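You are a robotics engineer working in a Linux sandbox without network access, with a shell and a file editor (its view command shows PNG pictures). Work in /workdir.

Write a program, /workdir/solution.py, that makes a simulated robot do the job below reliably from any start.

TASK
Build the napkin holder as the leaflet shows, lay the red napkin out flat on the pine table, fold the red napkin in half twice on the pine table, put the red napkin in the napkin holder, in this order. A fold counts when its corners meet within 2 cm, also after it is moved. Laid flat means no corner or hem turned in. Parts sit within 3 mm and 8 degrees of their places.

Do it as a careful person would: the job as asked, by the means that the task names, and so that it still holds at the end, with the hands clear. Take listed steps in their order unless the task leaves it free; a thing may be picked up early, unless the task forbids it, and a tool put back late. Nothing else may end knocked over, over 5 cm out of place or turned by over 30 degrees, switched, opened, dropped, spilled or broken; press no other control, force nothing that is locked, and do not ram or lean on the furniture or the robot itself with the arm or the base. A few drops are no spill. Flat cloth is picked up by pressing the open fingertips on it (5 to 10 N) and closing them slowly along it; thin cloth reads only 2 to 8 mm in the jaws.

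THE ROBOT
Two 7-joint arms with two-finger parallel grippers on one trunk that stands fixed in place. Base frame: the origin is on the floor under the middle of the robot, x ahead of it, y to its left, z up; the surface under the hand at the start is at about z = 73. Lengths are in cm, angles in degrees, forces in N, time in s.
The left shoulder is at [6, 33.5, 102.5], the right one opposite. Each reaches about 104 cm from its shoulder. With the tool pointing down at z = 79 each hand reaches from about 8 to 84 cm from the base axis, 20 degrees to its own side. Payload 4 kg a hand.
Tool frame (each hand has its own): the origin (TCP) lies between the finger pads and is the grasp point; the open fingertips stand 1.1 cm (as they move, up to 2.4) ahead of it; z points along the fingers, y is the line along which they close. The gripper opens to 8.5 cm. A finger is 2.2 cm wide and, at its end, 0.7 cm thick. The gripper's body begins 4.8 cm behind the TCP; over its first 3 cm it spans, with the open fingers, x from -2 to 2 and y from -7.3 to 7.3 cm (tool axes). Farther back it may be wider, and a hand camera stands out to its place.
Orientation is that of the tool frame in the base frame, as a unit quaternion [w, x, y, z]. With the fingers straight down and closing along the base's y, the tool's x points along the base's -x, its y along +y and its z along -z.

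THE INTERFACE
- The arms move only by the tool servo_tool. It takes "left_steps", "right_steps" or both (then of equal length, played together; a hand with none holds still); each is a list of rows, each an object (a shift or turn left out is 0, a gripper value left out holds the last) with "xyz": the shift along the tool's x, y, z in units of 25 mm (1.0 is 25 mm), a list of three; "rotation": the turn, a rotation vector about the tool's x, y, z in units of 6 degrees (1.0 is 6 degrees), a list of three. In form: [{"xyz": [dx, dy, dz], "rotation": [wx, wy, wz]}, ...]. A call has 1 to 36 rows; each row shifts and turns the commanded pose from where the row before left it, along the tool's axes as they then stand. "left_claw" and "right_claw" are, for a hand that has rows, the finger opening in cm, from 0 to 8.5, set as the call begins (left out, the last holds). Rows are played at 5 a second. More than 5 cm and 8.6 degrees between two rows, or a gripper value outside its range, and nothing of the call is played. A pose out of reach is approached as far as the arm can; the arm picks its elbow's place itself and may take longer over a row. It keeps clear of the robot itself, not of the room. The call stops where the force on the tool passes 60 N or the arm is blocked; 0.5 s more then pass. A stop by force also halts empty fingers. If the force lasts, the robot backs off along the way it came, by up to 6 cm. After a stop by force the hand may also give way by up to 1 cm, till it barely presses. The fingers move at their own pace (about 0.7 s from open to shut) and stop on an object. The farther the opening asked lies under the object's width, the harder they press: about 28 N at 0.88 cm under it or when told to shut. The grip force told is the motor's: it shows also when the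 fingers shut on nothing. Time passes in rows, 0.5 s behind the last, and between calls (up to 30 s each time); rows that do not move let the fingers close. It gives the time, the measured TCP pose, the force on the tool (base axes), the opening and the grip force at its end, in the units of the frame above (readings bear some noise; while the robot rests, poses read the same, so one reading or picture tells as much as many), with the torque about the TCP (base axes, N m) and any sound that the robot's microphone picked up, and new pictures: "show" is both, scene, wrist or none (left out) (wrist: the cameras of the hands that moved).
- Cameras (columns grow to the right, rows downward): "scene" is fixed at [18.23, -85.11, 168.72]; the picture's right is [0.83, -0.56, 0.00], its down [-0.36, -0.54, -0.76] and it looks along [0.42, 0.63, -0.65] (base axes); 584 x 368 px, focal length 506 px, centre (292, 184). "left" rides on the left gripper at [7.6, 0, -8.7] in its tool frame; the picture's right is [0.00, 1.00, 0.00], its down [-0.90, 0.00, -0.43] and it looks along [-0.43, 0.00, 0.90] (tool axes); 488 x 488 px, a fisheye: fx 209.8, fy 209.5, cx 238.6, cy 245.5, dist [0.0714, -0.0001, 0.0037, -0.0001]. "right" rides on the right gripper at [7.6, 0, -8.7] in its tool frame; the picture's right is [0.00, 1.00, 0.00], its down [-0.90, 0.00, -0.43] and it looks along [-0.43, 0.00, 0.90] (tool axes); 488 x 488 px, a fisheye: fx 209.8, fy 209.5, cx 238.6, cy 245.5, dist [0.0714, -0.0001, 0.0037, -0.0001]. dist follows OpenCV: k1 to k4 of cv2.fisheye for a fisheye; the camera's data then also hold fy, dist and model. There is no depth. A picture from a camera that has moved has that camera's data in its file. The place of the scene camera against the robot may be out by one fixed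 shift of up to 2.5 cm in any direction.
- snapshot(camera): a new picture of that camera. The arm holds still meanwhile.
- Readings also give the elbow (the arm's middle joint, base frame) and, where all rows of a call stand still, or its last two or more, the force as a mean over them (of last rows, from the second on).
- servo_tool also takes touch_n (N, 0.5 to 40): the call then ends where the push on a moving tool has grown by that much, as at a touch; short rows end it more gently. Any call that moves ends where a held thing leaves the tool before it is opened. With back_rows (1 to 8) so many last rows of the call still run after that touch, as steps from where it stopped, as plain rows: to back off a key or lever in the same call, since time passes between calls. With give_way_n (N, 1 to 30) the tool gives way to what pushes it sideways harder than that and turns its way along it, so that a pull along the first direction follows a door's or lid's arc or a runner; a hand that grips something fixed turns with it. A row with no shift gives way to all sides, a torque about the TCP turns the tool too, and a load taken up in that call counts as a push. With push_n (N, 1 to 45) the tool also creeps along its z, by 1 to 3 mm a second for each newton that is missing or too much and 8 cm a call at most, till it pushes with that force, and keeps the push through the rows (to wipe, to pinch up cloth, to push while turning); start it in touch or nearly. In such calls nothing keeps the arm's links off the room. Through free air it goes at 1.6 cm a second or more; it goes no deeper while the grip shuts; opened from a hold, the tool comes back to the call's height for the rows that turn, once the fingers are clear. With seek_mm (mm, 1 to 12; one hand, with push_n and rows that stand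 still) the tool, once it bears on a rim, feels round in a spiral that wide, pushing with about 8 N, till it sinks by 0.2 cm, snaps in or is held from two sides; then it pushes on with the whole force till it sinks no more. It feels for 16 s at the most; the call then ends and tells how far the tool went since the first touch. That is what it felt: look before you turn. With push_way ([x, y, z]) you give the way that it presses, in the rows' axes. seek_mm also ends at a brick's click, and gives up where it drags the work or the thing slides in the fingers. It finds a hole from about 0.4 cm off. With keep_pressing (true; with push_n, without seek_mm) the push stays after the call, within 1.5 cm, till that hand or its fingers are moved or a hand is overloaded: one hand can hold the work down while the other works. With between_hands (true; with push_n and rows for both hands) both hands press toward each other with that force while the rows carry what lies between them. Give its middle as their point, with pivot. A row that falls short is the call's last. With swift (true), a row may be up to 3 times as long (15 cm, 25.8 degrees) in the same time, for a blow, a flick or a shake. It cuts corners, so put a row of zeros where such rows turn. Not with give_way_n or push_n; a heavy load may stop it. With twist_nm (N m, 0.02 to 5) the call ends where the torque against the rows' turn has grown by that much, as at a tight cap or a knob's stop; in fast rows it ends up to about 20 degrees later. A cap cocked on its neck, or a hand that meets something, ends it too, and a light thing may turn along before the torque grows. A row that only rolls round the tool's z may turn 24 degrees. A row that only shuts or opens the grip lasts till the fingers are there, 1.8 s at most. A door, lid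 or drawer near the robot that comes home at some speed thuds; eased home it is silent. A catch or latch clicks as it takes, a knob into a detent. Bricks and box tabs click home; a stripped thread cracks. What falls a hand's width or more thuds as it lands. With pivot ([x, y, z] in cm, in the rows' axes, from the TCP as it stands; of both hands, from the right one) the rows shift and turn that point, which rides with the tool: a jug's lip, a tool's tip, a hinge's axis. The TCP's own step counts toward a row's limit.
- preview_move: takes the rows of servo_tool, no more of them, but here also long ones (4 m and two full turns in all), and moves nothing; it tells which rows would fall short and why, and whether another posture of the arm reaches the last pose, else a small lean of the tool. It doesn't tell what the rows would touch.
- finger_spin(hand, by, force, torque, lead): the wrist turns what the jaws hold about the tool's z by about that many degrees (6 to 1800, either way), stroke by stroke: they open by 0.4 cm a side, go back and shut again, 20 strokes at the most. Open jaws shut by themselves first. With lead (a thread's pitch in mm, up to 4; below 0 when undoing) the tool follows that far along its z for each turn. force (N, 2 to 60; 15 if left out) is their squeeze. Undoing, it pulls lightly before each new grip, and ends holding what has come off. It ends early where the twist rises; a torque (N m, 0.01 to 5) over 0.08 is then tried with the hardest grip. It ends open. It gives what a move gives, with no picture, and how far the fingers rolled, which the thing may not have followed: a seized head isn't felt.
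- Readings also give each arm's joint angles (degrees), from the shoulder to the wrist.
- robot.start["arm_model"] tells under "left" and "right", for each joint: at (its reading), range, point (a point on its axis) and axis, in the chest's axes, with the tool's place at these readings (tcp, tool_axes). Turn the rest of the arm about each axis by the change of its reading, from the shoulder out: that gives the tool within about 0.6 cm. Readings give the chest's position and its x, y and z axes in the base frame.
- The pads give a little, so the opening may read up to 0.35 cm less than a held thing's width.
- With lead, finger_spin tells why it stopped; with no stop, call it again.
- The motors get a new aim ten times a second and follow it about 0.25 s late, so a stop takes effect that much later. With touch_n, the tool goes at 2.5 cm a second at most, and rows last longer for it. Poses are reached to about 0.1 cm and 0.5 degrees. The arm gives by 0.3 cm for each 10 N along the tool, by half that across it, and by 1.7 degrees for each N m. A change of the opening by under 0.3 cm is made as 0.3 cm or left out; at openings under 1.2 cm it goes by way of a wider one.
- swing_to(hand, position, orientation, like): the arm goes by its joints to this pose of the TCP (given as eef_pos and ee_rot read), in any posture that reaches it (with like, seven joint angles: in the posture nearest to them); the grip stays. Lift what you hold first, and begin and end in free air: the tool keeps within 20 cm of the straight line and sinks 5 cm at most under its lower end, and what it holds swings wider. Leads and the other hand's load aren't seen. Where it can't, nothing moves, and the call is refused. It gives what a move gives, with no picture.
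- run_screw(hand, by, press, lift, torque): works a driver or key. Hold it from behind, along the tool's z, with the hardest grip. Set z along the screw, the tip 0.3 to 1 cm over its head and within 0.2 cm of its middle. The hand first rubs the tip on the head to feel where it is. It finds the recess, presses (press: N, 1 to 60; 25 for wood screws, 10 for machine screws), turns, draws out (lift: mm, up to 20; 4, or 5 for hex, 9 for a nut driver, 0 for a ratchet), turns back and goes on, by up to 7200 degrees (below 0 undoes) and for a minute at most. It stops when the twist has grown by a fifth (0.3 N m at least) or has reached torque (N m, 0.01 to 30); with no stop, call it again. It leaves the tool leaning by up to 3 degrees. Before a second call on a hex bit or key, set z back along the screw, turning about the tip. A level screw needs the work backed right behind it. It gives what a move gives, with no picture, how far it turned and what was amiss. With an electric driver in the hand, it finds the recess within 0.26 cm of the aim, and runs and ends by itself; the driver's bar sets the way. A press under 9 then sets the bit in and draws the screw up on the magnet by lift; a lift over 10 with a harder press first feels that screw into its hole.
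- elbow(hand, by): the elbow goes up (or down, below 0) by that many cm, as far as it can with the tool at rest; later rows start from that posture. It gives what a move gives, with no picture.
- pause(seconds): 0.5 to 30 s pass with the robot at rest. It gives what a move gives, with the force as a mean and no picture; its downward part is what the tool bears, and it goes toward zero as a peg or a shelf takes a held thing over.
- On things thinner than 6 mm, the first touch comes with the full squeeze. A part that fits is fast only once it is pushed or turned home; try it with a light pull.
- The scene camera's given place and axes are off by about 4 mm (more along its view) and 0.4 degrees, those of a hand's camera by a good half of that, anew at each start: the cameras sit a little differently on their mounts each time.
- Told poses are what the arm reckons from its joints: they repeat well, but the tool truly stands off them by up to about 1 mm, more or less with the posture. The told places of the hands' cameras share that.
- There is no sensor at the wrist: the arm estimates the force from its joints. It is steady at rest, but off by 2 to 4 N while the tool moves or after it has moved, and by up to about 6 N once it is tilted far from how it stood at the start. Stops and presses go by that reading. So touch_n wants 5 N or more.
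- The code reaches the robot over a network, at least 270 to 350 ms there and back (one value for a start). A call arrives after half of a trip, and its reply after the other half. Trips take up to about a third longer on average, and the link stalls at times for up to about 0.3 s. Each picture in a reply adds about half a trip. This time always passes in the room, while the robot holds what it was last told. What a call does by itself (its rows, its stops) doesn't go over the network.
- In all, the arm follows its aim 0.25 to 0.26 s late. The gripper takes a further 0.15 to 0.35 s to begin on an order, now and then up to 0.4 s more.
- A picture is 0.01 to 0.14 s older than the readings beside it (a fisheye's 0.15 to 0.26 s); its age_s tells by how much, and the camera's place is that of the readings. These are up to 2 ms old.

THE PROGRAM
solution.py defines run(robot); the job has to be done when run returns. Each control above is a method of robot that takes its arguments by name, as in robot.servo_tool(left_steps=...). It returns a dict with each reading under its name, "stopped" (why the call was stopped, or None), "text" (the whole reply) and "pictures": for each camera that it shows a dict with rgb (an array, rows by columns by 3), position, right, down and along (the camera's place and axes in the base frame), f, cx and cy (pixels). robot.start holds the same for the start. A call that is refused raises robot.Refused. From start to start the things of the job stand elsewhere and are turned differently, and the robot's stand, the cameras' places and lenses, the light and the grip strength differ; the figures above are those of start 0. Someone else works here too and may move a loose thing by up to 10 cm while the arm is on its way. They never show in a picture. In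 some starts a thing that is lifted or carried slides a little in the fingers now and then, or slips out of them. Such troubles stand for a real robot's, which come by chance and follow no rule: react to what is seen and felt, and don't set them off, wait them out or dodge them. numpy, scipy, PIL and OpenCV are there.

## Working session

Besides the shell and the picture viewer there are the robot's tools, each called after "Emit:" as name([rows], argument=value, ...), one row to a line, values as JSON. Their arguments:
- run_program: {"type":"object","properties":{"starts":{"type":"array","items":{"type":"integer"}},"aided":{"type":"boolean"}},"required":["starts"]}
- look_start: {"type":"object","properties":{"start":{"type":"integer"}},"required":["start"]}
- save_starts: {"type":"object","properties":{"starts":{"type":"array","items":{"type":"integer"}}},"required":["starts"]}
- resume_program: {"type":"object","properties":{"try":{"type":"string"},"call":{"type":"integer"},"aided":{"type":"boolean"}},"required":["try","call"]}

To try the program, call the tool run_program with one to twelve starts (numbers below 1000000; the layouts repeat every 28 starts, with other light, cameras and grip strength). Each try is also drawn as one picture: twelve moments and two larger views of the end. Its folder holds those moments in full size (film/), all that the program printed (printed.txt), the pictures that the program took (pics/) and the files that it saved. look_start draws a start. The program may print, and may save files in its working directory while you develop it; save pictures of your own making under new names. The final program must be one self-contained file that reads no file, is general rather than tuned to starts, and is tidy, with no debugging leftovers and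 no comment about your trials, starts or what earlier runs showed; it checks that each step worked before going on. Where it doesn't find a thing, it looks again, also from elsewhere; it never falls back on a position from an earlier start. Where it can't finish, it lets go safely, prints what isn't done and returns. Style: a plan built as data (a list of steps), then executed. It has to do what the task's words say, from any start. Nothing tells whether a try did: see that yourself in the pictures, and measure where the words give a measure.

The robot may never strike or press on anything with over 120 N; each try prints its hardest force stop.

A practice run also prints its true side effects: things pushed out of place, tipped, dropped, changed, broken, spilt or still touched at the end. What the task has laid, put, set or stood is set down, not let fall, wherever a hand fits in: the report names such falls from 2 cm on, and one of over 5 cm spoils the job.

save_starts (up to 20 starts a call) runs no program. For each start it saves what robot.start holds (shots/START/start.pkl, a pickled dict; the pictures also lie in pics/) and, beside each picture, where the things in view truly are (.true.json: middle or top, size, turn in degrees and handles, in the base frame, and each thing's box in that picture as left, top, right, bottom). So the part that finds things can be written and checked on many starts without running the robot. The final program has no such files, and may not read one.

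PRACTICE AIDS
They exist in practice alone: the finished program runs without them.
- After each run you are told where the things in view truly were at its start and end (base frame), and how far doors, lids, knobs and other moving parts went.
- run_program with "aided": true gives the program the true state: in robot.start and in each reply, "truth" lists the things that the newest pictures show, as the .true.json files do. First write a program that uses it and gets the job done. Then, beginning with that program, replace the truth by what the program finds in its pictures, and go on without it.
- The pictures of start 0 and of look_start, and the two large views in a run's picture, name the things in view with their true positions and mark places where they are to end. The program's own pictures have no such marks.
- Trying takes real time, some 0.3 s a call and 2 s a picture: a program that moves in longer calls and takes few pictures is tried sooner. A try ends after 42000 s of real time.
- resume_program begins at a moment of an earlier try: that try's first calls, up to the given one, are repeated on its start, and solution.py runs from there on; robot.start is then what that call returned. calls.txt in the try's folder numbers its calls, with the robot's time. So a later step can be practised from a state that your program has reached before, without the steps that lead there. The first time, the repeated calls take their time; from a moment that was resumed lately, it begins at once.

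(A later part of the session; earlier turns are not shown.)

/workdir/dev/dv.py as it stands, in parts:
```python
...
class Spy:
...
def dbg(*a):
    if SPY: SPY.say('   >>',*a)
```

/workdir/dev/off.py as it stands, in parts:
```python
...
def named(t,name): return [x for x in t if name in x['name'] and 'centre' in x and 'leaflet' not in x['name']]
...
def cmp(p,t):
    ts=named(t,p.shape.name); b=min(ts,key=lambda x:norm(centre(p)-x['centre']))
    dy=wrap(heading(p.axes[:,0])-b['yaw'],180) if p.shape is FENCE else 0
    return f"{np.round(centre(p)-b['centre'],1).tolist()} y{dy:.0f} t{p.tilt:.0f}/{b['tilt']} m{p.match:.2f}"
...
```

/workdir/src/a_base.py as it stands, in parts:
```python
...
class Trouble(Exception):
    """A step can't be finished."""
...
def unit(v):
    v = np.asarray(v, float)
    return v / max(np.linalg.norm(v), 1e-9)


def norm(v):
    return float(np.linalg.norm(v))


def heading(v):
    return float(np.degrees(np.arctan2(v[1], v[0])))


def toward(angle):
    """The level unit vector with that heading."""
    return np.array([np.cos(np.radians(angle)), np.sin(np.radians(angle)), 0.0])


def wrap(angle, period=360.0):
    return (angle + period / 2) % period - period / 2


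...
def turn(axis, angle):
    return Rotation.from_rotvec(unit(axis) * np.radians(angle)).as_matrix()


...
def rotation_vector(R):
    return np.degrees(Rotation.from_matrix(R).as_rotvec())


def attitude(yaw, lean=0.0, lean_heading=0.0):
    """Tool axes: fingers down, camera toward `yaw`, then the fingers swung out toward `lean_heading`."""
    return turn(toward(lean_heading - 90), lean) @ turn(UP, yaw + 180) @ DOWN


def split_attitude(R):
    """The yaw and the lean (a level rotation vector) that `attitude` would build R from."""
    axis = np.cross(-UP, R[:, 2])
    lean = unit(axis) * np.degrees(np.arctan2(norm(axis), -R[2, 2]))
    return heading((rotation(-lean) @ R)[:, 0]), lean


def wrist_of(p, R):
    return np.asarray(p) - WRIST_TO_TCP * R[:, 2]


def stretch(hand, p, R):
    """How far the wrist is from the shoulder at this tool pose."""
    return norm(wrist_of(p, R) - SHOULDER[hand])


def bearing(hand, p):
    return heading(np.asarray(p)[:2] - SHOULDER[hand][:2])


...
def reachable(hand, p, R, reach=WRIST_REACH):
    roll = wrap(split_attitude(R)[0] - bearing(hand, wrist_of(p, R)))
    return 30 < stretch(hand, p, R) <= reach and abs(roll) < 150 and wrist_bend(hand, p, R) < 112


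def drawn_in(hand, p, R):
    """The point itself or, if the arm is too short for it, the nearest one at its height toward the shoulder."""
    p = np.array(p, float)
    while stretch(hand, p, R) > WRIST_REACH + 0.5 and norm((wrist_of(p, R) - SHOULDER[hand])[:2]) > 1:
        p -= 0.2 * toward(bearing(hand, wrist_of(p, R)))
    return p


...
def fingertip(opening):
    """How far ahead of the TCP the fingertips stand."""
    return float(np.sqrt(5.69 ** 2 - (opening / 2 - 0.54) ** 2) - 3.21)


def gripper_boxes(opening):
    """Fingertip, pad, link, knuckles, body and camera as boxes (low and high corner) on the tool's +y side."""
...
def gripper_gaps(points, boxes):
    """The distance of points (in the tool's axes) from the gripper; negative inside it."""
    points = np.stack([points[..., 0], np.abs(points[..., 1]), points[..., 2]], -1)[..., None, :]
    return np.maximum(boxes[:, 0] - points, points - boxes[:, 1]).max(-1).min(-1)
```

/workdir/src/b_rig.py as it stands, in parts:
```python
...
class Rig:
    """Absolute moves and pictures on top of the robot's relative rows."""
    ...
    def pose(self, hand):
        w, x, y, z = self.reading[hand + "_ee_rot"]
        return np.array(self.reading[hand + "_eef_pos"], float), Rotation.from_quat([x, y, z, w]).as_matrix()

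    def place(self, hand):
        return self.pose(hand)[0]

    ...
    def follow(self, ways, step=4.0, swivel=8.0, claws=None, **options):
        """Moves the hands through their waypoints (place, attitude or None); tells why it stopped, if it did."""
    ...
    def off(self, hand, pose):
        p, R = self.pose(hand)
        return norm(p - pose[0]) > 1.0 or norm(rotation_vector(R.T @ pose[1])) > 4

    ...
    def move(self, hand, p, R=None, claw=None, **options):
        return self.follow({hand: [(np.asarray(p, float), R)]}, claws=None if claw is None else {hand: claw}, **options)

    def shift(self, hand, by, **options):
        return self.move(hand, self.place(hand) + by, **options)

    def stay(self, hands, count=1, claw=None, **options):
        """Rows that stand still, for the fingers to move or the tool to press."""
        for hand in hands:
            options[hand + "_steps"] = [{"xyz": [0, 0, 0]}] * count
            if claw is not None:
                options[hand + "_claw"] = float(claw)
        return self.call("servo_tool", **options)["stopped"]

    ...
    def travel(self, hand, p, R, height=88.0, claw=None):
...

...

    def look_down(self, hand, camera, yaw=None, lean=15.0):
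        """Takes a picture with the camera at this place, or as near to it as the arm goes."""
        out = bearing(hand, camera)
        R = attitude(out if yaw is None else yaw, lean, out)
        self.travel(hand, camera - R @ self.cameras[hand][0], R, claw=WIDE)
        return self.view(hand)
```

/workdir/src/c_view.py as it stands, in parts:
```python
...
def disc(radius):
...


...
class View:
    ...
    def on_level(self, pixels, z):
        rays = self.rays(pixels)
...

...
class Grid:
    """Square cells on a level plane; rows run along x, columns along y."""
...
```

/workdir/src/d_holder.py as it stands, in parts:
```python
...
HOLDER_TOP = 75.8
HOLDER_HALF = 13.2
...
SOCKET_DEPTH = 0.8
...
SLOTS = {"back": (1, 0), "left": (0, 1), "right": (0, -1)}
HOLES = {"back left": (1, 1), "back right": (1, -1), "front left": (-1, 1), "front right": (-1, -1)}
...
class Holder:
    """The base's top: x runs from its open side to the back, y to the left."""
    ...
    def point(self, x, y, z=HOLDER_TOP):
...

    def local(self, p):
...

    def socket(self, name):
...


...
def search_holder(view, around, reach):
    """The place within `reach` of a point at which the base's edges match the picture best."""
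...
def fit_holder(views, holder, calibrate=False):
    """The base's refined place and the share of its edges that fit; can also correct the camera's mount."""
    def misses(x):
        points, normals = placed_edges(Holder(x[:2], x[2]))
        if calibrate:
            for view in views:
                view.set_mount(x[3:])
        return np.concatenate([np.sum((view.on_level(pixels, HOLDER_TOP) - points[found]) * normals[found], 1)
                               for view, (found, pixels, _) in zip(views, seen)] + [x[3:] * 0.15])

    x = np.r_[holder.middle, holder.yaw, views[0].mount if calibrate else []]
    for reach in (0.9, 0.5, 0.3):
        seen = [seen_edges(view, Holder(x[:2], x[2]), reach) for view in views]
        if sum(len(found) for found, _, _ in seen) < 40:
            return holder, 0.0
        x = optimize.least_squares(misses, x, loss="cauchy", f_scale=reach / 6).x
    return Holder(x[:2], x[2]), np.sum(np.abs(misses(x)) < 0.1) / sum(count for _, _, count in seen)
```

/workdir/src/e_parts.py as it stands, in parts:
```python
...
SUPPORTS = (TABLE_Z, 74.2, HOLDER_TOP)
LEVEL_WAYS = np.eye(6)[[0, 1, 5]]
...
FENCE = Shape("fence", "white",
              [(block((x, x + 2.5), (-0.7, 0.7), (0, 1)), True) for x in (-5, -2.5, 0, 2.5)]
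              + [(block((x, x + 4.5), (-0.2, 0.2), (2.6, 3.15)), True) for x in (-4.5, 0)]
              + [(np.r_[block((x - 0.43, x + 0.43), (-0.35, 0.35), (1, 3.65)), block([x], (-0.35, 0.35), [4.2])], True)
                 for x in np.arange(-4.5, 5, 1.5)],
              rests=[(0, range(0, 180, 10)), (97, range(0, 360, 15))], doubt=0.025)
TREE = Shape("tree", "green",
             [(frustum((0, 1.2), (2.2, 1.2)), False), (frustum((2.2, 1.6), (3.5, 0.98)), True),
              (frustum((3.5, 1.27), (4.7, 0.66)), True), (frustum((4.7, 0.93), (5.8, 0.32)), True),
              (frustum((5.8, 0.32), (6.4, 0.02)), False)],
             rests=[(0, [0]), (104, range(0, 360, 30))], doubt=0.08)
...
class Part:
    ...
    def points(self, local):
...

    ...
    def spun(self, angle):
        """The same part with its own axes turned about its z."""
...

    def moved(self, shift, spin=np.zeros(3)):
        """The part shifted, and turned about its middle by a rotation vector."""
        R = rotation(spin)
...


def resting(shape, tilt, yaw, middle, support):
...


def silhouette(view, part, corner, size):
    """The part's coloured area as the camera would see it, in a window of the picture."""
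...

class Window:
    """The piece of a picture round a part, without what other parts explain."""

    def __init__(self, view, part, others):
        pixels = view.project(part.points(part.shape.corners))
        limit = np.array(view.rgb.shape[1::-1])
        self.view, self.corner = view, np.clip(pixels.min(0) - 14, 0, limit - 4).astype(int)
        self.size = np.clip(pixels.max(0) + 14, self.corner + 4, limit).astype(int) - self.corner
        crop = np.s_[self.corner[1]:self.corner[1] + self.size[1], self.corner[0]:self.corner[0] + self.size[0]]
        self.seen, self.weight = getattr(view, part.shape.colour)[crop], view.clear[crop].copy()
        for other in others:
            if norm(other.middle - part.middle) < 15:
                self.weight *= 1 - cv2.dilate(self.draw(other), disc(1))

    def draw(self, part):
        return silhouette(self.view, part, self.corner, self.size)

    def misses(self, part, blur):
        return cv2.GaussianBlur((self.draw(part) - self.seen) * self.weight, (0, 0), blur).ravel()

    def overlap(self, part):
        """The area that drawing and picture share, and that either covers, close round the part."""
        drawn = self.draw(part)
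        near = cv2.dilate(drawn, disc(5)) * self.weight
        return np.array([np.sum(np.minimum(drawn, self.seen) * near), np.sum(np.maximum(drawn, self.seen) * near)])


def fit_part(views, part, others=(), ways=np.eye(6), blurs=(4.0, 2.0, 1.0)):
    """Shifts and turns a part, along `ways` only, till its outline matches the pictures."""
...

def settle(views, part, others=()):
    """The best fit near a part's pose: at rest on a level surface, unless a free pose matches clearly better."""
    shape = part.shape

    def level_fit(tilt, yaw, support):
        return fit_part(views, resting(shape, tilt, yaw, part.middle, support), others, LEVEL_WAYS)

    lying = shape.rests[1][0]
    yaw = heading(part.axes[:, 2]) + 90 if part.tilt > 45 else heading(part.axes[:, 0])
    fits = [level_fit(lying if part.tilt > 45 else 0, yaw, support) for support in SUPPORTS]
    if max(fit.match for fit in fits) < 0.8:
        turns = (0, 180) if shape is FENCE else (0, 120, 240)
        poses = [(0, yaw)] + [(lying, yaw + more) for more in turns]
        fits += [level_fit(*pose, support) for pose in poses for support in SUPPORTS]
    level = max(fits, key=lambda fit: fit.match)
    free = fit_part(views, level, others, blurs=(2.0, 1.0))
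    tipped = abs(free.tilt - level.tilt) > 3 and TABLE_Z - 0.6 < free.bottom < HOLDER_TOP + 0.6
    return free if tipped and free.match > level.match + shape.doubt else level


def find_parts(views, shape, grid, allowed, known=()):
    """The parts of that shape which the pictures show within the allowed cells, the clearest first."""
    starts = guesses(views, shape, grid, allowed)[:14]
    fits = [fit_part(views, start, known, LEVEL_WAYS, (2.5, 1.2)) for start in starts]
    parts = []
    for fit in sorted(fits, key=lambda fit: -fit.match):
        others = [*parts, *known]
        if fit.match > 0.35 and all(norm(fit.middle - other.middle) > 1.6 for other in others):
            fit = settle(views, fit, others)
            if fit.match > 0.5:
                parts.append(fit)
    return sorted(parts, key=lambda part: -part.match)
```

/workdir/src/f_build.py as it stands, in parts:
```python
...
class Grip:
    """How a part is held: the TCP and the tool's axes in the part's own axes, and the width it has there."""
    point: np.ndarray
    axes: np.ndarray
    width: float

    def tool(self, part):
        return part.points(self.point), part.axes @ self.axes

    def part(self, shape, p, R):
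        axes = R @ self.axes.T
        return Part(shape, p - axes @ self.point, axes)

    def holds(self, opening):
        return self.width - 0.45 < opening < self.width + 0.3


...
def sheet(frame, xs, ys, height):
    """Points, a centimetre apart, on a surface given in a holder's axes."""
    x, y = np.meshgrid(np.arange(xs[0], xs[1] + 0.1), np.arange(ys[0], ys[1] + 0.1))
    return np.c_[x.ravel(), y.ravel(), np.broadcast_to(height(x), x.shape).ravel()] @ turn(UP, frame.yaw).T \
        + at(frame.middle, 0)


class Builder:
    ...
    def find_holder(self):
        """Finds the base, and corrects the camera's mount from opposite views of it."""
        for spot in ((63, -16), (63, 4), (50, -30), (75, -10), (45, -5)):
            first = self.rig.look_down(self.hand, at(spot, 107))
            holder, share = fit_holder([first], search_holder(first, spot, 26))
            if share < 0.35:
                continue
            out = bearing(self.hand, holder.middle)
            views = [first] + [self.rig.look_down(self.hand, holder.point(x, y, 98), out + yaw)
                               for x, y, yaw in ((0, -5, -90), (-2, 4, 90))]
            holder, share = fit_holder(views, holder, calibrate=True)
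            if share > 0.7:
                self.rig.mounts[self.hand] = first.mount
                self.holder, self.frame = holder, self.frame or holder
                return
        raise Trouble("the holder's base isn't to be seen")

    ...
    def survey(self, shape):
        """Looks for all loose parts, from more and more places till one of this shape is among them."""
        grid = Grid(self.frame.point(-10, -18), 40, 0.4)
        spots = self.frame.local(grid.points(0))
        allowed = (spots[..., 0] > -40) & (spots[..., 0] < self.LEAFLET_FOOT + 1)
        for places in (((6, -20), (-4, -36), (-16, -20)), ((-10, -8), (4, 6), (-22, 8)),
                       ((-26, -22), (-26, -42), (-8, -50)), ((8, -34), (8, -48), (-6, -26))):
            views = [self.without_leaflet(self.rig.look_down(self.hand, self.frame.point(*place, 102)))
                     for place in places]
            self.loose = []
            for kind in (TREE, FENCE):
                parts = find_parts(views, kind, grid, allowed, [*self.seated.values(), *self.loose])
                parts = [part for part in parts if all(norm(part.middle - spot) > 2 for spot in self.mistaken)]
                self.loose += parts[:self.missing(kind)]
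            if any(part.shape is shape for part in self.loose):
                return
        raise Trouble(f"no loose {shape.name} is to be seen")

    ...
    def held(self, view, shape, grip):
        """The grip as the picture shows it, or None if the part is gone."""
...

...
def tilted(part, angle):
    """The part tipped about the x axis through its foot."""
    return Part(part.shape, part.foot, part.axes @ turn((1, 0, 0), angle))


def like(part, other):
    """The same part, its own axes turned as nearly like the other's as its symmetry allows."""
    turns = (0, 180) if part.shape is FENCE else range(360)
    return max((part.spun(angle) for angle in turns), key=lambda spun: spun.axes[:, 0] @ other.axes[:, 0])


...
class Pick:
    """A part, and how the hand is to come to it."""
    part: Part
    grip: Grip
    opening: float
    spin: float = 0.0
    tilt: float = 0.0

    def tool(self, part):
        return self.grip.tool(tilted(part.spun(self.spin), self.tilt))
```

```bash
cd /workdir; python3 - <<'E'
s=open('src/b_rig.py').read()
s=s.replace('''    def look_down(self, hand, camera, yaw=None, lean=15.0):''','''    def look_down(self, hand, camera, yaw=None, lean=15.0, claw=None):''').replace("R, claw=WIDE)\n        return self.view","R, claw=claw)\n        return self.view")
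open('src/b_rig.py','w').write(s)
s=open('src/d_holder.py').read()
s=s.replace("[x[3:] * 0.15])","[(x - prior) * firmness])").replace('''    x = np.r_[holder.middle, holder.yaw, views[0].mount if calibrate else []]
''','''    x = prior = np.r_[holder.middle, holder.yaw, views[0].mount if calibrate else []]
    firmness = np.array([0.1, 0.1, 0.05] + [0.15] * 6)[:len(x)]
''')
open('src/d_holder.py','w').write(s)
s=open('src/e_parts.py').read()
s=s.replace("def settle(views, part, others=()):","def settle(views, part, others=(), supports=SUPPORTS):")
a=s.index("def settle"); b=s.index("def find_parts")
s=s[:a]+s[a:b].replace("in SUPPORTS","in supports")+s[b:]
s=s.replace('''class Window:''','''def hide(view, parts):
    """Takes these parts out of what the picture is trusted to show."""
    size = np.array(view.clear.shape[::-1])
    for part in parts:
        view.clear[cv2.dilate(silhouette(view, part, np.zeros(2), size), disc(4)) > 0.5] = 0
    return view


class Window:''')
open('src/e_parts.py','w').write(s)
E
cat > src/f_grips.py <<'E'


# ---------------------------------------------------------------- grips on the parts

@dataclass
class Grip:
    """How a part is held: the TCP and the tool's axes in the part's own axes, and the width it has there."""
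    point: np.ndarray
    axes: np.ndarray
    width: float

    @classmethod
    def of(cls, part, p, R, width):
        return cls((p - part.foot) @ part.axes, part.axes.T @ R, width)

    def tool(self, part):
        return part.points(self.point), part.axes @ self.axes

    def part(self, shape, p, R):
        axes = R @ self.axes.T
        return Part(shape, p - axes @ self.point, axes)

    def holds(self, opening):
        return self.width - 0.45 < opening < self.width + 0.3


@dataclass
class Pick:
    """A part, and how the hand is to come to it."""
    part: Part
    grip: Grip
    opening: float
    spin: float = 0.0
    tilt: float = 0.0
    cost: float = 0.0

    def tool(self, part):
        return self.grip.tool(tilted(part.spun(self.spin), self.tilt))


def tilted(part, angle):
    """The part tipped about the x axis through its foot."""
    return Part(part.shape, part.foot, part.axes @ turn((1, 0, 0), angle))


def like(part, other):
    """The same part, its own axes turned as nearly like the other's as its symmetry allows."""
    turns = (0, 180) if part.shape is FENCE else range(360)
    return max((part.spun(angle) for angle in turns), key=lambda spun: spun.axes[:, 0] @ other.axes[:, 0])


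def pads_on(contact, frame, lean, drop, width):
    """The tool pose whose pads, closing along the frame's y, cover a point and end `drop` below it."""
    R, (cos, sin, _) = frame @ attitude(0, lean, 0), np.abs(toward(lean))
    side = min(1.1, 1.15 * drop / (cos + sin)) if drop > 1 else 1.1
    overlap = (drop - side * sin) / cos
    return contact + np.sign(lean) * (1.1 - side) * R[:, 0] - (fingertip(width) - overlap) * R[:, 2], R


def upright_grip(shape, lean, along=0.5):
    """From above: across a fence's pickets, or on a tree's lowest tier."""
    contact, drop, width = ((along, 0, 2.9), 1.55, 0.7) if shape is FENCE else ((0, 0, 2.25), 1.15, 3.2)
    return Grip(*pads_on(np.array(contact), np.eye(3), lean, drop, width), width)


def lying_tree_grip(part, lean, facing=0):
    """On the lowest tier, the camera toward the tip unless `facing` turns it round."""
    frame = turn(UP, heading(part.axes[:, 2]) + facing)
    return Grip.of(part, *pads_on(part.points((0, 0, 2.25)), frame, lean, 1.25, 3.2), 3.2)


def lying_fence_grip(part, end, facing, lean):
    """Near one end, between the foot and the pickets' tips."""
    up, along = part.axes[:, 1] * np.sign(part.axes[2, 1]), part.axes[:, 0] * facing
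    frame = np.column_stack([along, np.cross(up, along), up])
    return Grip.of(part, *pads_on(part.points((3.6 * end, 0, 2.1)), frame, lean, 0.2, 4.2), 4.2)


def edge_first(goal, grip, side, last_tilt):
    """Tool poses that dip a part's edge into its socket, slide it to the wall and set it upright there."""
    long = goal.shape is FENCE
    corner = np.array([5.0, side * 0.7, 0]) if long else np.array([0, side * 1.2, 0])
    stages = ((-0.35, -0.35, -0.8, 15, 2.5), (-0.35, -0.3, 0.22, 15, 2.5), (0.12, -0.3, 0.28, 15, 2.5),
              (0.12, -0.25, 0.28, 15, 0), (0.05, 0.1, 0.3, 15, 0), (0, 0.15, 0.55, 6, 0), (0, 0.1, SOCKET_DEPTH, 0, 0))
    way = []
    for x, y, depth, tilt, pitch in stages:
        axes = goal.axes @ turn((1, 0, 0), -side * max(tilt, last_tilt)) @ turn((0, 1, 0), pitch * long)
        spot = goal.points(corner + (x * long, side * y, SOCKET_DEPTH - depth))
        way.append(grip.tool(Part(goal.shape, spot - axes @ corner, axes)))
    return way
E
rm src/f_build.py; cat > src/g_build.py <<'E'


# ---------------------------------------------------------------- building the holder

PARK = {"left": (np.array([45.0, 45.0, 102.0]), attitude(10, 10, 10)),
        "right": (np.array([48.0, -35.0, 100.0]), attitude(0, 10, 0))}
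LEAFLET_FOOT = 16.3
CARRY_FOOT = 83.0


def sheet(frame, xs, ys, height):
    """Points, a centimetre apart, on a surface given in a holder's axes."""
    x, y = (values.ravel() for values in np.meshgrid(np.arange(xs[0], xs[1] + 1), np.arange(ys[0], ys[1] + 1)))
    return np.c_[x, y, height(x) + 0 * x] @ turn(UP, frame.yaw).T + at(frame.middle, 0)


class Builder:
    """Finds the base and the loose parts with the right hand's camera and sets the parts in their sockets."""
    hand = "right"

    def __init__(self, rig):
        self.rig = rig
        self.holder = self.frame = None
        self.loose, self.filled, self.mistaken = [], [], []

    def goal(self, socket):
        shape = FENCE if socket in SLOTS else TREE
        yaw = self.holder.yaw + (90 if socket == "back" else 0)
        return Part(shape, self.holder.socket(socket) - SOCKET_DEPTH * UP, turn(UP, yaw))

    def seated(self):
        return [self.goal(socket) for socket in self.filled]

    def others(self, part=None):
        return [other for other in self.loose if other is not part] + self.seated()

    def on_holder(self, part, margin=0.0):
        return np.abs(self.holder.local(part.middle)).max() < HOLDER_HALF + margin

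    # ---- looking

    def find_holder(self):
        """Finds the base; the first time, opposite views of it also correct the camera's mount."""
        calibrate = self.frame is None
        for spot in ((63, -16), (63, 4), (50, -30), (75, -10), (45, -5)):
            first = self.rig.look_down(self.hand, at(spot, 107))
            holder, share = fit_holder([first], search_holder(first, spot, 26))
            if share < 0.35:
                continue
            out = bearing(self.hand, holder.middle)
            stands = ((0, -5, -90), (-2, 4, 90)) if calibrate else ((-6, -2, 0),)
            views = [self.rig.look_down(self.hand, holder.point(x, y, 100), out + yaw) for x, y, yaw in stands]
            holder, share = fit_holder([first, *views], holder, calibrate)
            if share > 0.5:
                self.rig.mounts[self.hand] = first.mount
                self.holder, self.frame = holder, self.frame or holder
                return
        raise Trouble("the holder's base isn't to be seen")

    def holder_is_there(self, view, held=()):
        """Refines the base's place from a picture that shows it where it is expected."""
        holder, share = fit_holder([hide(view, [*self.others(), *held])], self.holder)
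        dbg('holder', np.round(np.r_[holder.middle - self.holder.middle, holder.yaw - self.holder.yaw], 2), round(share, 2))
        if share > 0.55:
            self.holder = holder
        return share > 0.55

    def without_leaflet(self, view):
        pixels = np.stack(np.indices(view.clear.shape)[::-1], -1)
        spots = self.frame.local(view.on_level(pixels, TABLE_Z))
        view.clear[(spots[..., 0] > LEAFLET_FOOT) & (np.abs(spots[..., 1] + 9) < 24)] = 0
        return view

    def survey(self, shape):
        """Looks for all loose parts, from other and other places till one of this shape is among them."""
        grid = Grid(self.frame.point(-10, -18), 40, 0.4)
        spots = self.frame.local(grid.points(0))
        allowed = (spots[..., 0] > -40) & (spots[..., 0] < LEAFLET_FOOT + 1)
        for places in (((6, -20), (-4, -34), (-16, -16)), ((-12, -6), (4, 4), (-18, 10)),
                       ((-26, -22), (-26, -42), (-8, -50)), ((8, -34), (8, -48), (-6, -26))):
            views = [self.rig.look_down(self.hand, self.frame.point(*place, 102), claw=WIDE) for place in places]
            holder, share = fit_holder(views, search_holder(views[0], self.holder.middle, 12))
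            self.holder, self.loose = holder if share > 0.5 else self.holder, []
            views = [self.without_leaflet(view) for view in views]
            for kind, sockets in ((TREE, HOLES), (FENCE, SLOTS)):
                wanted = len(set(sockets) - set(self.filled))
                parts = find_parts(views, kind, grid, allowed, self.others()) if wanted else []
                self.loose += [part for part in parts
                               if all(norm(part.middle - spot) > 2 for spot in self.mistaken)][:wanted]
            dbg('survey', *[cmp(part, SPY.truth) for part in self.loose] if SPY.truth else [len(self.loose)])
            if any(part.shape is shape for part in self.loose):
                return
        raise Trouble(f"no loose {shape.name} is to be seen")

    def two_views(self, p, R):
        """Pictures from beside and from behind a tool pose, where the hand then stays."""
        behind = p - 8 * R[:, 2] - 2 * R[:, 0]
        behind[2] = max(behind[2], 85.5)
        beside = min((behind + 9 * side * R[:, 1] for side in (-1, 1)), key=lambda q: stretch(self.hand, q, R))
        views = []
        for spot in (at(beside, behind[2]), behind):
            self.rig.travel(self.hand, spot, R, height=86.0, claw=WIDE)
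            views.append(self.without_leaflet(self.rig.view(self.hand)))
        return views

    def stands_in(self, views, socket):
        """Whether the pictures show a part upright in the socket."""
        goal = self.goal(socket)
        others = [other for other in self.others() if norm(other.foot - goal.foot) > 1]
        level = fit_part(views, goal, others, LEVEL_WAYS, (2.0, 1.0))
        free = fit_part(views, level, others, blurs=(2.0, 1.0))
        dbg('stands', socket, np.round(level.foot - goal.foot, 2), round(level.match, 2), round(free.tilt), round(free.match, 2))
        tipped = free.tilt > 9 and free.match > level.match + goal.shape.doubt
        return norm(level.foot - goal.foot) < 0.7 and level.match > (0.3 if goal.shape is FENCE else 0.6) and not tipped

    # ---- choosing how to hold a part

    def obstacles(self, part=None):
        """Points on the other parts, the base, the board under it and the leaflet behind it."""
        return np.concatenate([other.points(other.shape.corners) for other in self.others(part)] + [
            sheet(self.holder, (-13, 13), (-13, 13), lambda x: HOLDER_TOP),
            sheet(self.frame, (-15, 15), (-31, 14), lambda x: SUPPORTS[1]),
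            sheet(self.frame, (17, 35), (-31, 13), lambda x: TABLE_Z + 1.37 * (x - LEAFLET_FOOT))])

    def best_pick(self, part, grip, opening, obstacles, spins=(0,), most_tilt=0, hand=hand):
        """The easiest of the ways to have the hand on a part with this grip, or None if none is in reach."""
        obstacles = obstacles[np.linalg.norm(obstacles - part.middle, axis=1) < 25]
        picks = []
        for spin in spins:
            for tilt in sorted(range(-most_tilt, most_tilt + 1), key=abs):
                pick = Pick(part, grip, opening, spin, tilt)
                p, R = pick.tool(part)
                if reachable(hand, p + 2 * UP, R):
                    room = min(gripper_gaps((obstacles - p - lift * UP) @ R, gripper_boxes(opening)).min(initial=9)
                               for lift in (0, 1.5, 3))
                    roll = abs(wrap(split_attitude(R)[0] - bearing(hand, p)))
                    pick.cost = abs(tilt) / 2 + roll / 90 + 30 * max(0.15 - room, 0) - min(room, 1.5)
                    picks.append(pick)
                    break
        return cheapest(picks)

    def plan_fit(self, parts, socket):
        """How to take one of these upright parts, and how the hand then stands at the socket."""
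        goal, plans = self.goal(socket), []
        spins, may_tilt = ((0, 180), 1) if goal.shape is FENCE else (range(0, 360, 15), 0)
        for lean in (0, 10, 20, 30, 40):
            grip = upright_grip(goal.shape, lean)
            end = self.best_pick(goal, grip, grip.width + 1.2, self.obstacles(), spins, 12 * may_tilt)
            for part, more in itertools.product(parts if end else (), (2.4, 1.4)):
                pick = self.best_pick(part, grip, grip.width + more, self.obstacles(part), spins, 24 * may_tilt)
                if pick:
                    plans.append((pick.cost + 2 * end.cost + (lean / 20) ** 2 / 2 - more / 2, pick, end))
        if not plans:
            raise Trouble(f"no {goal.shape.name} can be brought to the {socket} socket")
        return min(plans, key=lambda plan: plan[0])[1:]

    # ---- handling

    def take(self, pick):
        """Looks closely, grips the part and lifts it. Gives the grip, or None if the part isn't in the hand."""
        rig, hand, expected = self.rig, self.hand, pick.part
        views = self.two_views(*pick.tool(expected))
        supports = (HOLDER_TOP - SOCKET_DEPTH, HOLDER_TOP) if self.on_holder(expected, 0.5) else SUPPORTS[:2]
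        part = like(settle(views, expected, self.others(expected), supports), expected)
        dbg('close', cmp(part, SPY.truth) if SPY.truth else part.match)
        self.loose.remove(expected)
        if part.match < 0.5:
            self.mistaken.append(expected.middle)
            self.loose = []
            return None
        if norm(part.middle - expected.middle) > 1.5 or norm(rotation_vector(part.axes @ expected.axes.T)) > 20:
            self.loose.append(part)
            return None
        p, R = pick.tool(part)
        rig.move(hand, drawn_in(hand, p + 3.6 * UP, R), R, claw=pick.opening, step=1.5)
        rig.follow({hand: [(p + 2 * UP, R), (p, R)]}, step=0.6, touch_n=8)
        if norm(rig.place(hand) - p) < 0.4:
            rig.stay([hand], 5, claw=0)
        if pick.grip.holds(rig.opening(hand)):
            here, now = rig.pose(hand)
            grip = Grip(pick.grip.point + (here - p) @ now * (1, 0, 1) @ pick.grip.axes.T, pick.grip.axes,
                        rig.opening(hand))
            rig.follow({hand: [(here + 2 * UP, now), (drawn_in(hand, here + 6 * UP, now), now)]}, step=2)
            if grip.holds(rig.opening(hand)):
                return grip
        self.let_go(hand, pick.opening)
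        self.loose = []
        return None

    def let_go(self, hand, opening):
        self.rig.stay([hand], 4, claw=min(opening, WIDE))
        p, R = self.rig.pose(hand)
        clear = p - 2.5 * R[:, 2] + UP
        self.rig.follow({hand: [(drawn_in(hand, clear, R), R), (drawn_in(hand, clear + 4 * UP, R), R)]}, step=2)

    def bring_down(self, hand, grip, p, R, high=True):
        """Carries the held part to a pose till it bears on something; tells whether it is still held."""
        if high:
            self.rig.travel(hand, p + 4.5 * UP, R, height=p[2] + CARRY_FOOT - HOLDER_TOP)
        else:
            self.rig.travel(hand, p + 1.5 * UP, R, height=p[2] + 1.5)
        if grip.holds(self.rig.opening(hand)):
            self.rig.follow({hand: [(p + 0.9 * UP, R), (p + 0.45 * UP, R), (p + 0.1 * UP, R)]}, step=0.6, touch_n=8)
        return grip.holds(self.rig.opening(hand))

    def level(self, grip, socket, spin, high):
        """Presses the held part flat on the base beside its socket, which undoes any slide in the fingers."""
        rig, hand, goal = self.rig, self.hand, self.goal(socket)
        inward = unit(self.holder.point(0, 0, goal.foot[2]) - goal.foot) * (6.0 if goal.shape is FENCE else 3.6)
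        p, R = grip.tool(goal.spun(spin).moved(inward + SOCKET_DEPTH * UP))
        if not self.bring_down(hand, grip, p, R, high):
            return None
        rig.stay([hand], 4, push_n=12, push_way=(-UP @ R).tolist())
        rise = rig.place(hand)[2] - p[2]
        dbg('level rise', round(rise, 2))
        if not grip.holds(rig.opening(hand)):
            return None
        return Grip(grip.point + UP * np.clip(rise, -0.6, 1.2), grip.axes, grip.width)

    def insert(self, grip, socket, end):
        """Sets the held part into its socket and lets go; tells whether it went all the way down."""
        rig, hand, high = self.rig, self.hand, True
        for offset in (0.0, 0.0, 0.3, -0.3):
            width, grip = grip.width, self.level(grip, socket, end.spin, high)
            if grip is None:
                self.let_go(hand, width + 1.2)
                return False
            view = rig.view(hand)
            high = not self.holder_is_there(view, [grip.part(end.part.shape, *view.tool)])
            rig.shift(hand, 1.2 * UP, step=1)
            if high:
                self.find_holder()
                continue
            goal = self.goal(socket).spun(end.spin)
            goal = goal.moved(offset * goal.axes[:, 0])
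            ways = [edge_first(goal, grip, side, abs(end.tilt)) for side in (-1, 1)]
            way = min(ways, key=lambda way: stretch(hand, *way[0]))
            rig.follow({hand: [(way[0][0] + 0.7 * UP, way[0][1]), way[0]]}, step=1.5)
            stopped = rig.follow({hand: way[1:]}, step=0.4, swivel=4, touch_n=15)
            if not stopped:
                rig.stay([hand], 3, push_n=8, push_way=(-UP @ way[-1][1]).tolist())
            dbg('inserted', np.round(rig.place(hand) - way[-1][0], 2), stopped)
            home = not stopped and abs(rig.place(hand)[2] - way[-1][0][2]) < 0.25
            if home or not grip.holds(rig.opening(hand)):
                self.let_go(hand, width + 1.2)
                return home
            rig.shift(hand, 1.5 * UP, step=0.5)
        self.set_down(hand, grip, end.part.shape)
        return False

    def set_down(self, hand, grip, shape, poses=None):
        """Puts the held part on the base's free middle, upright unless other poses are given."""
        spots = [self.holder.point(x, y) for x, y in ((0, 0), (-4, 4), (-4, -4), (-8, 0))]
        poses = poses or [Part(shape, spot, np.eye(3)) for spot in spots]
        spins = range(0, 360, 15) if poses[0].tilt < 45 else (0,)
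        pick = cheapest(self.best_pick(pose, grip, grip.width + 1.5, self.obstacles(), spins, hand=hand) for pose in poses)
        if pick is None:
            raise Trouble(f"there is no place in reach to set the {shape.name} down")
        p, R = pick.tool(pick.part)
        if self.bring_down(hand, grip, p, R):
            self.rig.stay([hand], 4, push_n=8, push_way=(-UP @ R).tolist())
            self.loose.append(pick.part.spun(pick.spin))
        else:
            self.loose = []
        self.let_go(hand, grip.width + 2.5)

    def stand_tree(self, part):
        """Takes a lying tree from its tip's side and stands it up, or first lays it so that this can be done."""
        def pick_of(tree, lean, facing=0):
            return self.best_pick(tree, lying_tree_grip(tree, lean, facing), 5.6, self.obstacles(part))

        pick = cheapest(pick_of(part, lean) for lean in (0, -20, -35) if part.tilt + lean < 72)
        directly = pick is not None and pick.cost < 3
        if not directly:
            pick = cheapest(pick_of(part, lean, facing) for lean in (-15, 0, 15, 30) for facing in (0, 180))
        if pick is None:
            raise Trouble("a lying tree is out of reach")
        dbg('stand tree', directly, pick.cost)
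        grip = self.take(pick)
        if grip is not None:
            laid = [resting(TREE, 104, yaw, self.holder.point(-5, 0), HOLDER_TOP) for yaw in range(0, 360, 15)]
            laid = [like(tree, part.moved(0, UP * heading(tree.axes[:, 2]) - UP * heading(part.axes[:, 2])))
                    for tree in laid if (again := pick_of(tree, -35)) and again.cost < 1]
            self.set_down(self.hand, grip, TREE, None if directly else laid)

    def stand_fence(self, part):
        """Lifts a lying fence by its edges and hands it to the other hand, which stands it up."""
        rig, giver, taker = self.rig, self.hand, OTHER[self.hand]
        picks = []
        for end, facing, lean, opening in itertools.product((1, -1), (1, -1), (0, 10, -10, 20, -20), (6.0, 5.2)):
            pick = self.best_pick(part, lying_fence_grip(part, end, facing, lean), opening, self.obstacles(part))
            if pick and self.meeting(pick.grip):
                pick.cost += abs(lean) / 10 + self.meeting(pick.grip)[0] - opening / 2
                picks.append(pick)
        if not picks:
            raise Trouble("a lying fence is out of reach")
        grip = self.take(cheapest(picks))
        if grip is None:
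            return
        _, fence, second = self.meeting(grip) or self.meeting(cheapest(picks).grip)
        p, R = second.tool(fence)
        rig.travel(giver, *grip.tool(fence), height=90)
        fence = grip.part(FENCE, *rig.pose(giver))
        p, R = second.tool(fence)
        rig.travel(taker, p - 8 * R[:, 2], R, height=96, claw=3.0)
        stopped = rig.move(taker, p, R, step=0.6, touch_n=8)
        if not stopped and grip.holds(rig.opening(giver)):
            rig.stay([taker], 5, claw=0)
        if second.holds(rig.opening(taker)):
            rig.stay([giver], 4, claw=6.5)
            here, now = rig.pose(giver)
            rig.follow({giver: [(here - 8 * now[:, 2], now), PARK[giver]]})
            self.set_down(taker, second, FENCE)
            rig.travel(taker, *PARK[taker], height=92)
            return
        self.let_go(taker, 3.0)
        rig.travel(taker, *PARK[taker], height=96)
        self.set_down(giver, grip, FENCE, [resting(FENCE, tilt, yaw, self.holder.middle, HOLDER_TOP)
                                           for tilt in (97 * np.sign(-grip.axes[1, 2]),) for yaw in range(0, 360, 15)])

    def meeting(self, grip):
        """The cost and the fence's pose at which the hands can best meet on it, and the second hand's grip."""
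        first = upright_grip(FENCE, 30, along=-1.6)
        spin = turn(UP, 0 if grip.point[0] > 0 else 180)
        second = Grip(spin @ first.point, spin @ first.axes, first.width)
        meetings = []
        for yaw, roll in itertools.product(range(0, 360, 20), (-75, -60, -45, 45, 60, 75)):
            fence = Part(FENCE, self.holder.point(-6, 0, 88) * (1, 0.5, 1), turn(UP, yaw) @ turn((1, 0, 0), roll))
            tools = {self.hand: grip.tool(fence), OTHER[self.hand]: second.tool(fence)}
            apart = wrist_of(*tools["left"])[1] - wrist_of(*tools["right"])[1]
            if apart > 20 and all(reachable(hand, p, R, 68) and R[2, 2] < -0.2 and R[2, 0] > -0.4
                                  for hand, (p, R) in tools.items()):
                rolls = [abs(wrap(split_attitude(R)[0] - bearing(hand, p))) for hand, (p, R) in tools.items()]
                meetings.append((max(rolls) / 60 - apart / 20, fence, second))
        return min(meetings, key=lambda meeting: meeting[0], default=None)

    def fill(self, socket):
        """Sets a part in the socket, looking for the parts anew whenever something goes amiss."""
        shape = self.goal(socket).shape
        for _ in range(12):
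            if not any(part.shape is shape for part in self.loose):
                self.survey(shape)
            parts = [part for part in self.loose if part.shape is shape]
            parts = [part for part in parts if self.on_holder(part)] or parts
            upright = [part for part in parts if part.tilt < 45]
            if not upright:
                (self.stand_fence if shape is FENCE else self.stand_tree)(parts[0])
                continue
            pick, end = self.plan_fit(upright, socket)
            dbg(socket, 'lean', round(norm(split_attitude(pick.grip.axes)[1])), round(pick.opening, 1), pick.spin, pick.tilt, end.spin, end.tilt)
            grip = self.take(pick)
            if grip is None:
                continue
            if self.insert(grip, socket, end):
                views = self.two_views(*grip.tool(self.goal(socket).spun(end.spin)))
                self.holder = fit_holder(views, self.holder)[0]
                if self.stands_in(views, socket):
                    self.filled.append(socket)
                    self.mistaken = []
                    return
            self.loose = []
        raise Trouble(f"no {shape.name} goes into the {socket} socket")


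def cheapest(picks):
    return min(filter(None, picks), key=lambda pick: pick.cost, default=None)
E
cat > solution.py <<'E'
exec(open('/workdir/dev/off.py').read())
def run(robot):
    global SPY
    SPY=spy=Spy(robot); rig=Rig(spy); b=Builder(rig)
    rig.follow({'left':[PARK['left']],'right':[([55,-18,97],attitude(15,15,15))]})
    b.find_holder()
    try:
        for s in [*SLOTS,*HOLES]: b.fill(s)
    except Trouble as e: print(e)
    rig.look_down('right',b.holder.point(-8,0,105))
    if spy.truth:
        h=named(spy.truth,'napkin holder')[0]; H=Holder(np.array(h['centre'][:2]),h['yaw']+90)
        print('SEATED',sum(abs(t['foot_top_z'][0]-75)<0.15 and t['tilt']<3 for t in named(spy.truth,'fence')+named(spy.truth,'tree')))
E
python3 -c "exec(open('solution.py').read())"
```

```text
(no output)
```

Emit:
run_program(starts=[0,5,22], aided=true)

```text
start 0: the program ran to its end; ended at 1351 s after 784 calls; force stops 0; side effects: none; picture: runs/020_start0/film.png
truly, at the start (base frame, cm): napkin holder middle [71.3, -5.6, 75.0], turned -99.0 degrees; long picket fence middle [77.6, -35.0, 76.3], turned 72.0 degrees; long picket fence middle [74.9, -29.2, 76.3], turned -99.0 degrees; long picket fence middle [69.8, -28.4, 76.3], turned -99.0 degrees; turned green tree middle [62.5, -31.9, 77.4], turned 30.0 degrees; turned green tree middle [66.7, -40.5, 76.2], turned 153.0 degrees; turned green tree middle [52.2, -18.6, 76.2], turned 127.0 degrees; turned green tree middle [56.4, -25.2, 77.4], turned 179.0 degrees; red napkin middle [89.1, 25.2, 74.4], its own corners [[91.4, 28.7, 73.1], [98.2, 23.6, 74.1], [93.4, 14.5, 73.3], [77.2, 32.9, 73.2]], 34% lying open; pine table top [64.9, -26.4, 73.0], turned -100.0 degrees; napkin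 holder top [71.3, -5.6, 75.8], turned -99.0 degrees; brown project board middle [70.0, -13.8, 73.6], turned -99.0 degrees
truly, at the end (base frame, cm): napkin holder middle [71.4, -5.8, 75.0], turned -99.0 degrees; long picket fence middle [82.4, -7.6, 77.1], turned 81.0 degrees; long picket fence middle [69.6, -16.9, 77.1], turned 171.0 degrees; long picket fence middle [73.2, 5.2, 77.1], turned 171.0 degrees; turned green tree middle [84.2, 3.4, 78.2], turned 66.0 degrees; turned green tree middle [62.1, 7.0, 78.2], turned -91.0 degrees; turned green tree middle [66.8, -5.8, 77.1], turned -153.0 degrees; turned green tree middle [80.6, -18.7, 78.2], turned 172.0 degrees; red napkin middle [89.1, 25.2, 74.4], its own corners [[91.4, 28.7, 73.1], [98.2, 23.6, 74.1], [93.4, 14.5, 73.3], [77.2, 32.9, 73.2]], 34% lying open; pine table top [64.9, -26.4, 73.0], turned -100.0 degrees; napkin holder top [71.4, -5.8, 75.8], turned -99.0 degrees; brown project board middle [70.1, -13.7, 73.6], turned -99.0 degrees; napkin holder leaflet middle [96.3, -18.8, 86.3], turned -100.0 degrees
no tree goes into the front right socket
SEATED 6

start 5: the program ran to its end; ended at 500 s after 253 calls; force stops 0; side effects: nap tree is still touched; picture: runs/020_start5/film.png
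truly, at the start (base frame, cm): napkin holder middle [62.9, -7.4, 75.0], turned -91.0 degrees; long picket fence middle [70.8, -43.3, 73.6], turned -159.0 degrees; long picket fence middle [57.2, -39.8, 76.0], turned 121.0 degrees; long picket fence middle [64.6, -30.3, 76.3], turned -91.0 degrees; turned green tree middle [74.4, -28.5, 77.4], turned 94.0 degrees; turned green tree middle [56.7, -26.8, 77.4], turned -174.0 degrees; turned green tree middle [45.0, -20.8, 76.2], turned -70.0 degrees; turned green tree middle [40.8, -32.4, 74.3], turned 117.0 degrees; red napkin middle [70.7, 29.2, 74.7], its own corners [[73.6, 33.2, 73.0], [77.6, 27.4, 75.1], [71.3, 16.2, 73.1], [62.1, 37.6, 73.8]], 32% lying open; pine table top [59.4, -28.7, 73.0], turned -91.0 degrees; napkin holder top [62.9, -7.4, 75.8], turned -91.0 degrees; brown project board middle [62.8, -15.7, 73.6], turned -91.0 degrees
truly, at the end (base frame, cm): napkin holder middle [62.8, -7.8, 75.0], turned -90.0 degrees; long picket fence middle [62.8, -19.0, 77.1], turned 0.0 degrees; long picket fence middle [74.0, -7.9, 77.1], turned -90.0 degrees; long picket fence middle [62.9, 3.4, 77.1], turned 180.0 degrees; turned green tree middle [51.7, 3.4, 78.2], turned 141.0 degrees; turned green tree middle [74.0, -19.1, 78.2], turned -168.0 degrees; turned green tree middle [74.1, 3.3, 78.2], turned -44.0 degrees; turned green tree middle [50.6, -10.1, 94.1], turned -129.0 degrees; red napkin middle [70.7, 29.2, 74.7], its own corners [[73.6, 33.2, 73.0], [77.6, 27.4, 75.1], [71.3, 16.2, 73.1], [62.1, 37.6, 73.8]], 32% lying open; pine table top [59.4, -28.7, 73.0], turned -91.0 degrees; napkin holder top [62.8, -7.8, 75.8], turned -90.0 degrees; brown project board middle [62.8, -15.7, 73.6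], turned -91.0 degrees; napkin holder leaflet middle [89.2, -16.2, 86.3], turned -91.0 degrees; carton leaflet middle [66.9, 77.6, 86.3], turned -91.0 degrees
the holder's base isn't to be seen
SEATED 6

start 22: the program ran to its end; ended at 644 s after 327 calls; force stops 0; side effects: none; picture: runs/020_start22/film.png
truly, at the start (base frame, cm): napkin holder middle [72.1, -11.5, 75.0], turned -94.0 degrees; long picket fence middle [66.9, -38.8, 76.3], turned 118.0 degrees; long picket fence middle [78.9, -30.6, 76.3], turned -1.0 degrees; long picket fence middle [76.9, -46.9, 73.6], turned 162.0 degrees; turned green tree middle [73.8, -35.1, 77.4], turned -111.0 degrees; turned green tree middle [66.1, -46.8, 76.2], turned 56.0 degrees; turned green tree middle [54.0, -23.2, 76.2], turned 72.0 degrees; turned green tree middle [50.8, -31.0, 76.2], turned -42.0 degrees; red napkin middle [88.5, 22.4, 74.4], its own corners [[91.2, 25.4, 73.0], [95.7, 18.2, 73.4], [91.0, 9.9, 73.3], [78.3, 32.1, 73.2]], 34% lying open; pine table top [67.3, -32.5, 73.0], turned -94.0 degrees; napkin holder top [72.1, -11.5, 75.8], turned -94.0 degrees; brown project board middle [71.4, -19.8, 73.6], turned -94.0 degrees
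truly, at the end (base frame, cm): napkin holder middle [72.4, -12.1, 75.0], turned -93.0 degrees; long picket fence middle [73.0, -0.9, 77.1], turned 177.0 degrees; long picket fence middle [83.6, -12.8, 77.1], turned 87.0 degrees; long picket fence middle [71.8, -23.3, 77.1], turned -3.0 degrees; turned green tree middle [82.9, -23.9, 78.2], turned -114.0 degrees; turned green tree middle [61.8, -0.3, 78.2], turned 87.0 degrees; turned green tree middle [60.6, -22.7, 78.2], turned 91.0 degrees; turned green tree middle [84.2, -1.6, 78.2], turned 4.0 degrees; red napkin middle [88.5, 22.4, 74.4], its own corners [[91.2, 25.4, 73.0], [95.7, 18.2, 73.4], [91.0, 9.9, 73.3], [78.3, 32.1, 73.2]], 34% lying open; pine table top [67.3, -32.5, 73.0], turned -94.0 degrees; napkin holder top [72.4, -12.1, 75.8], turned -93.0 degrees; brown project board middle [71.5, -19.7, 73.6], turned -95.0 degrees; napkin holder leaflet middle [97.8, -21.8, 86.3], turned -94.0 degrees
SEATED 7
```

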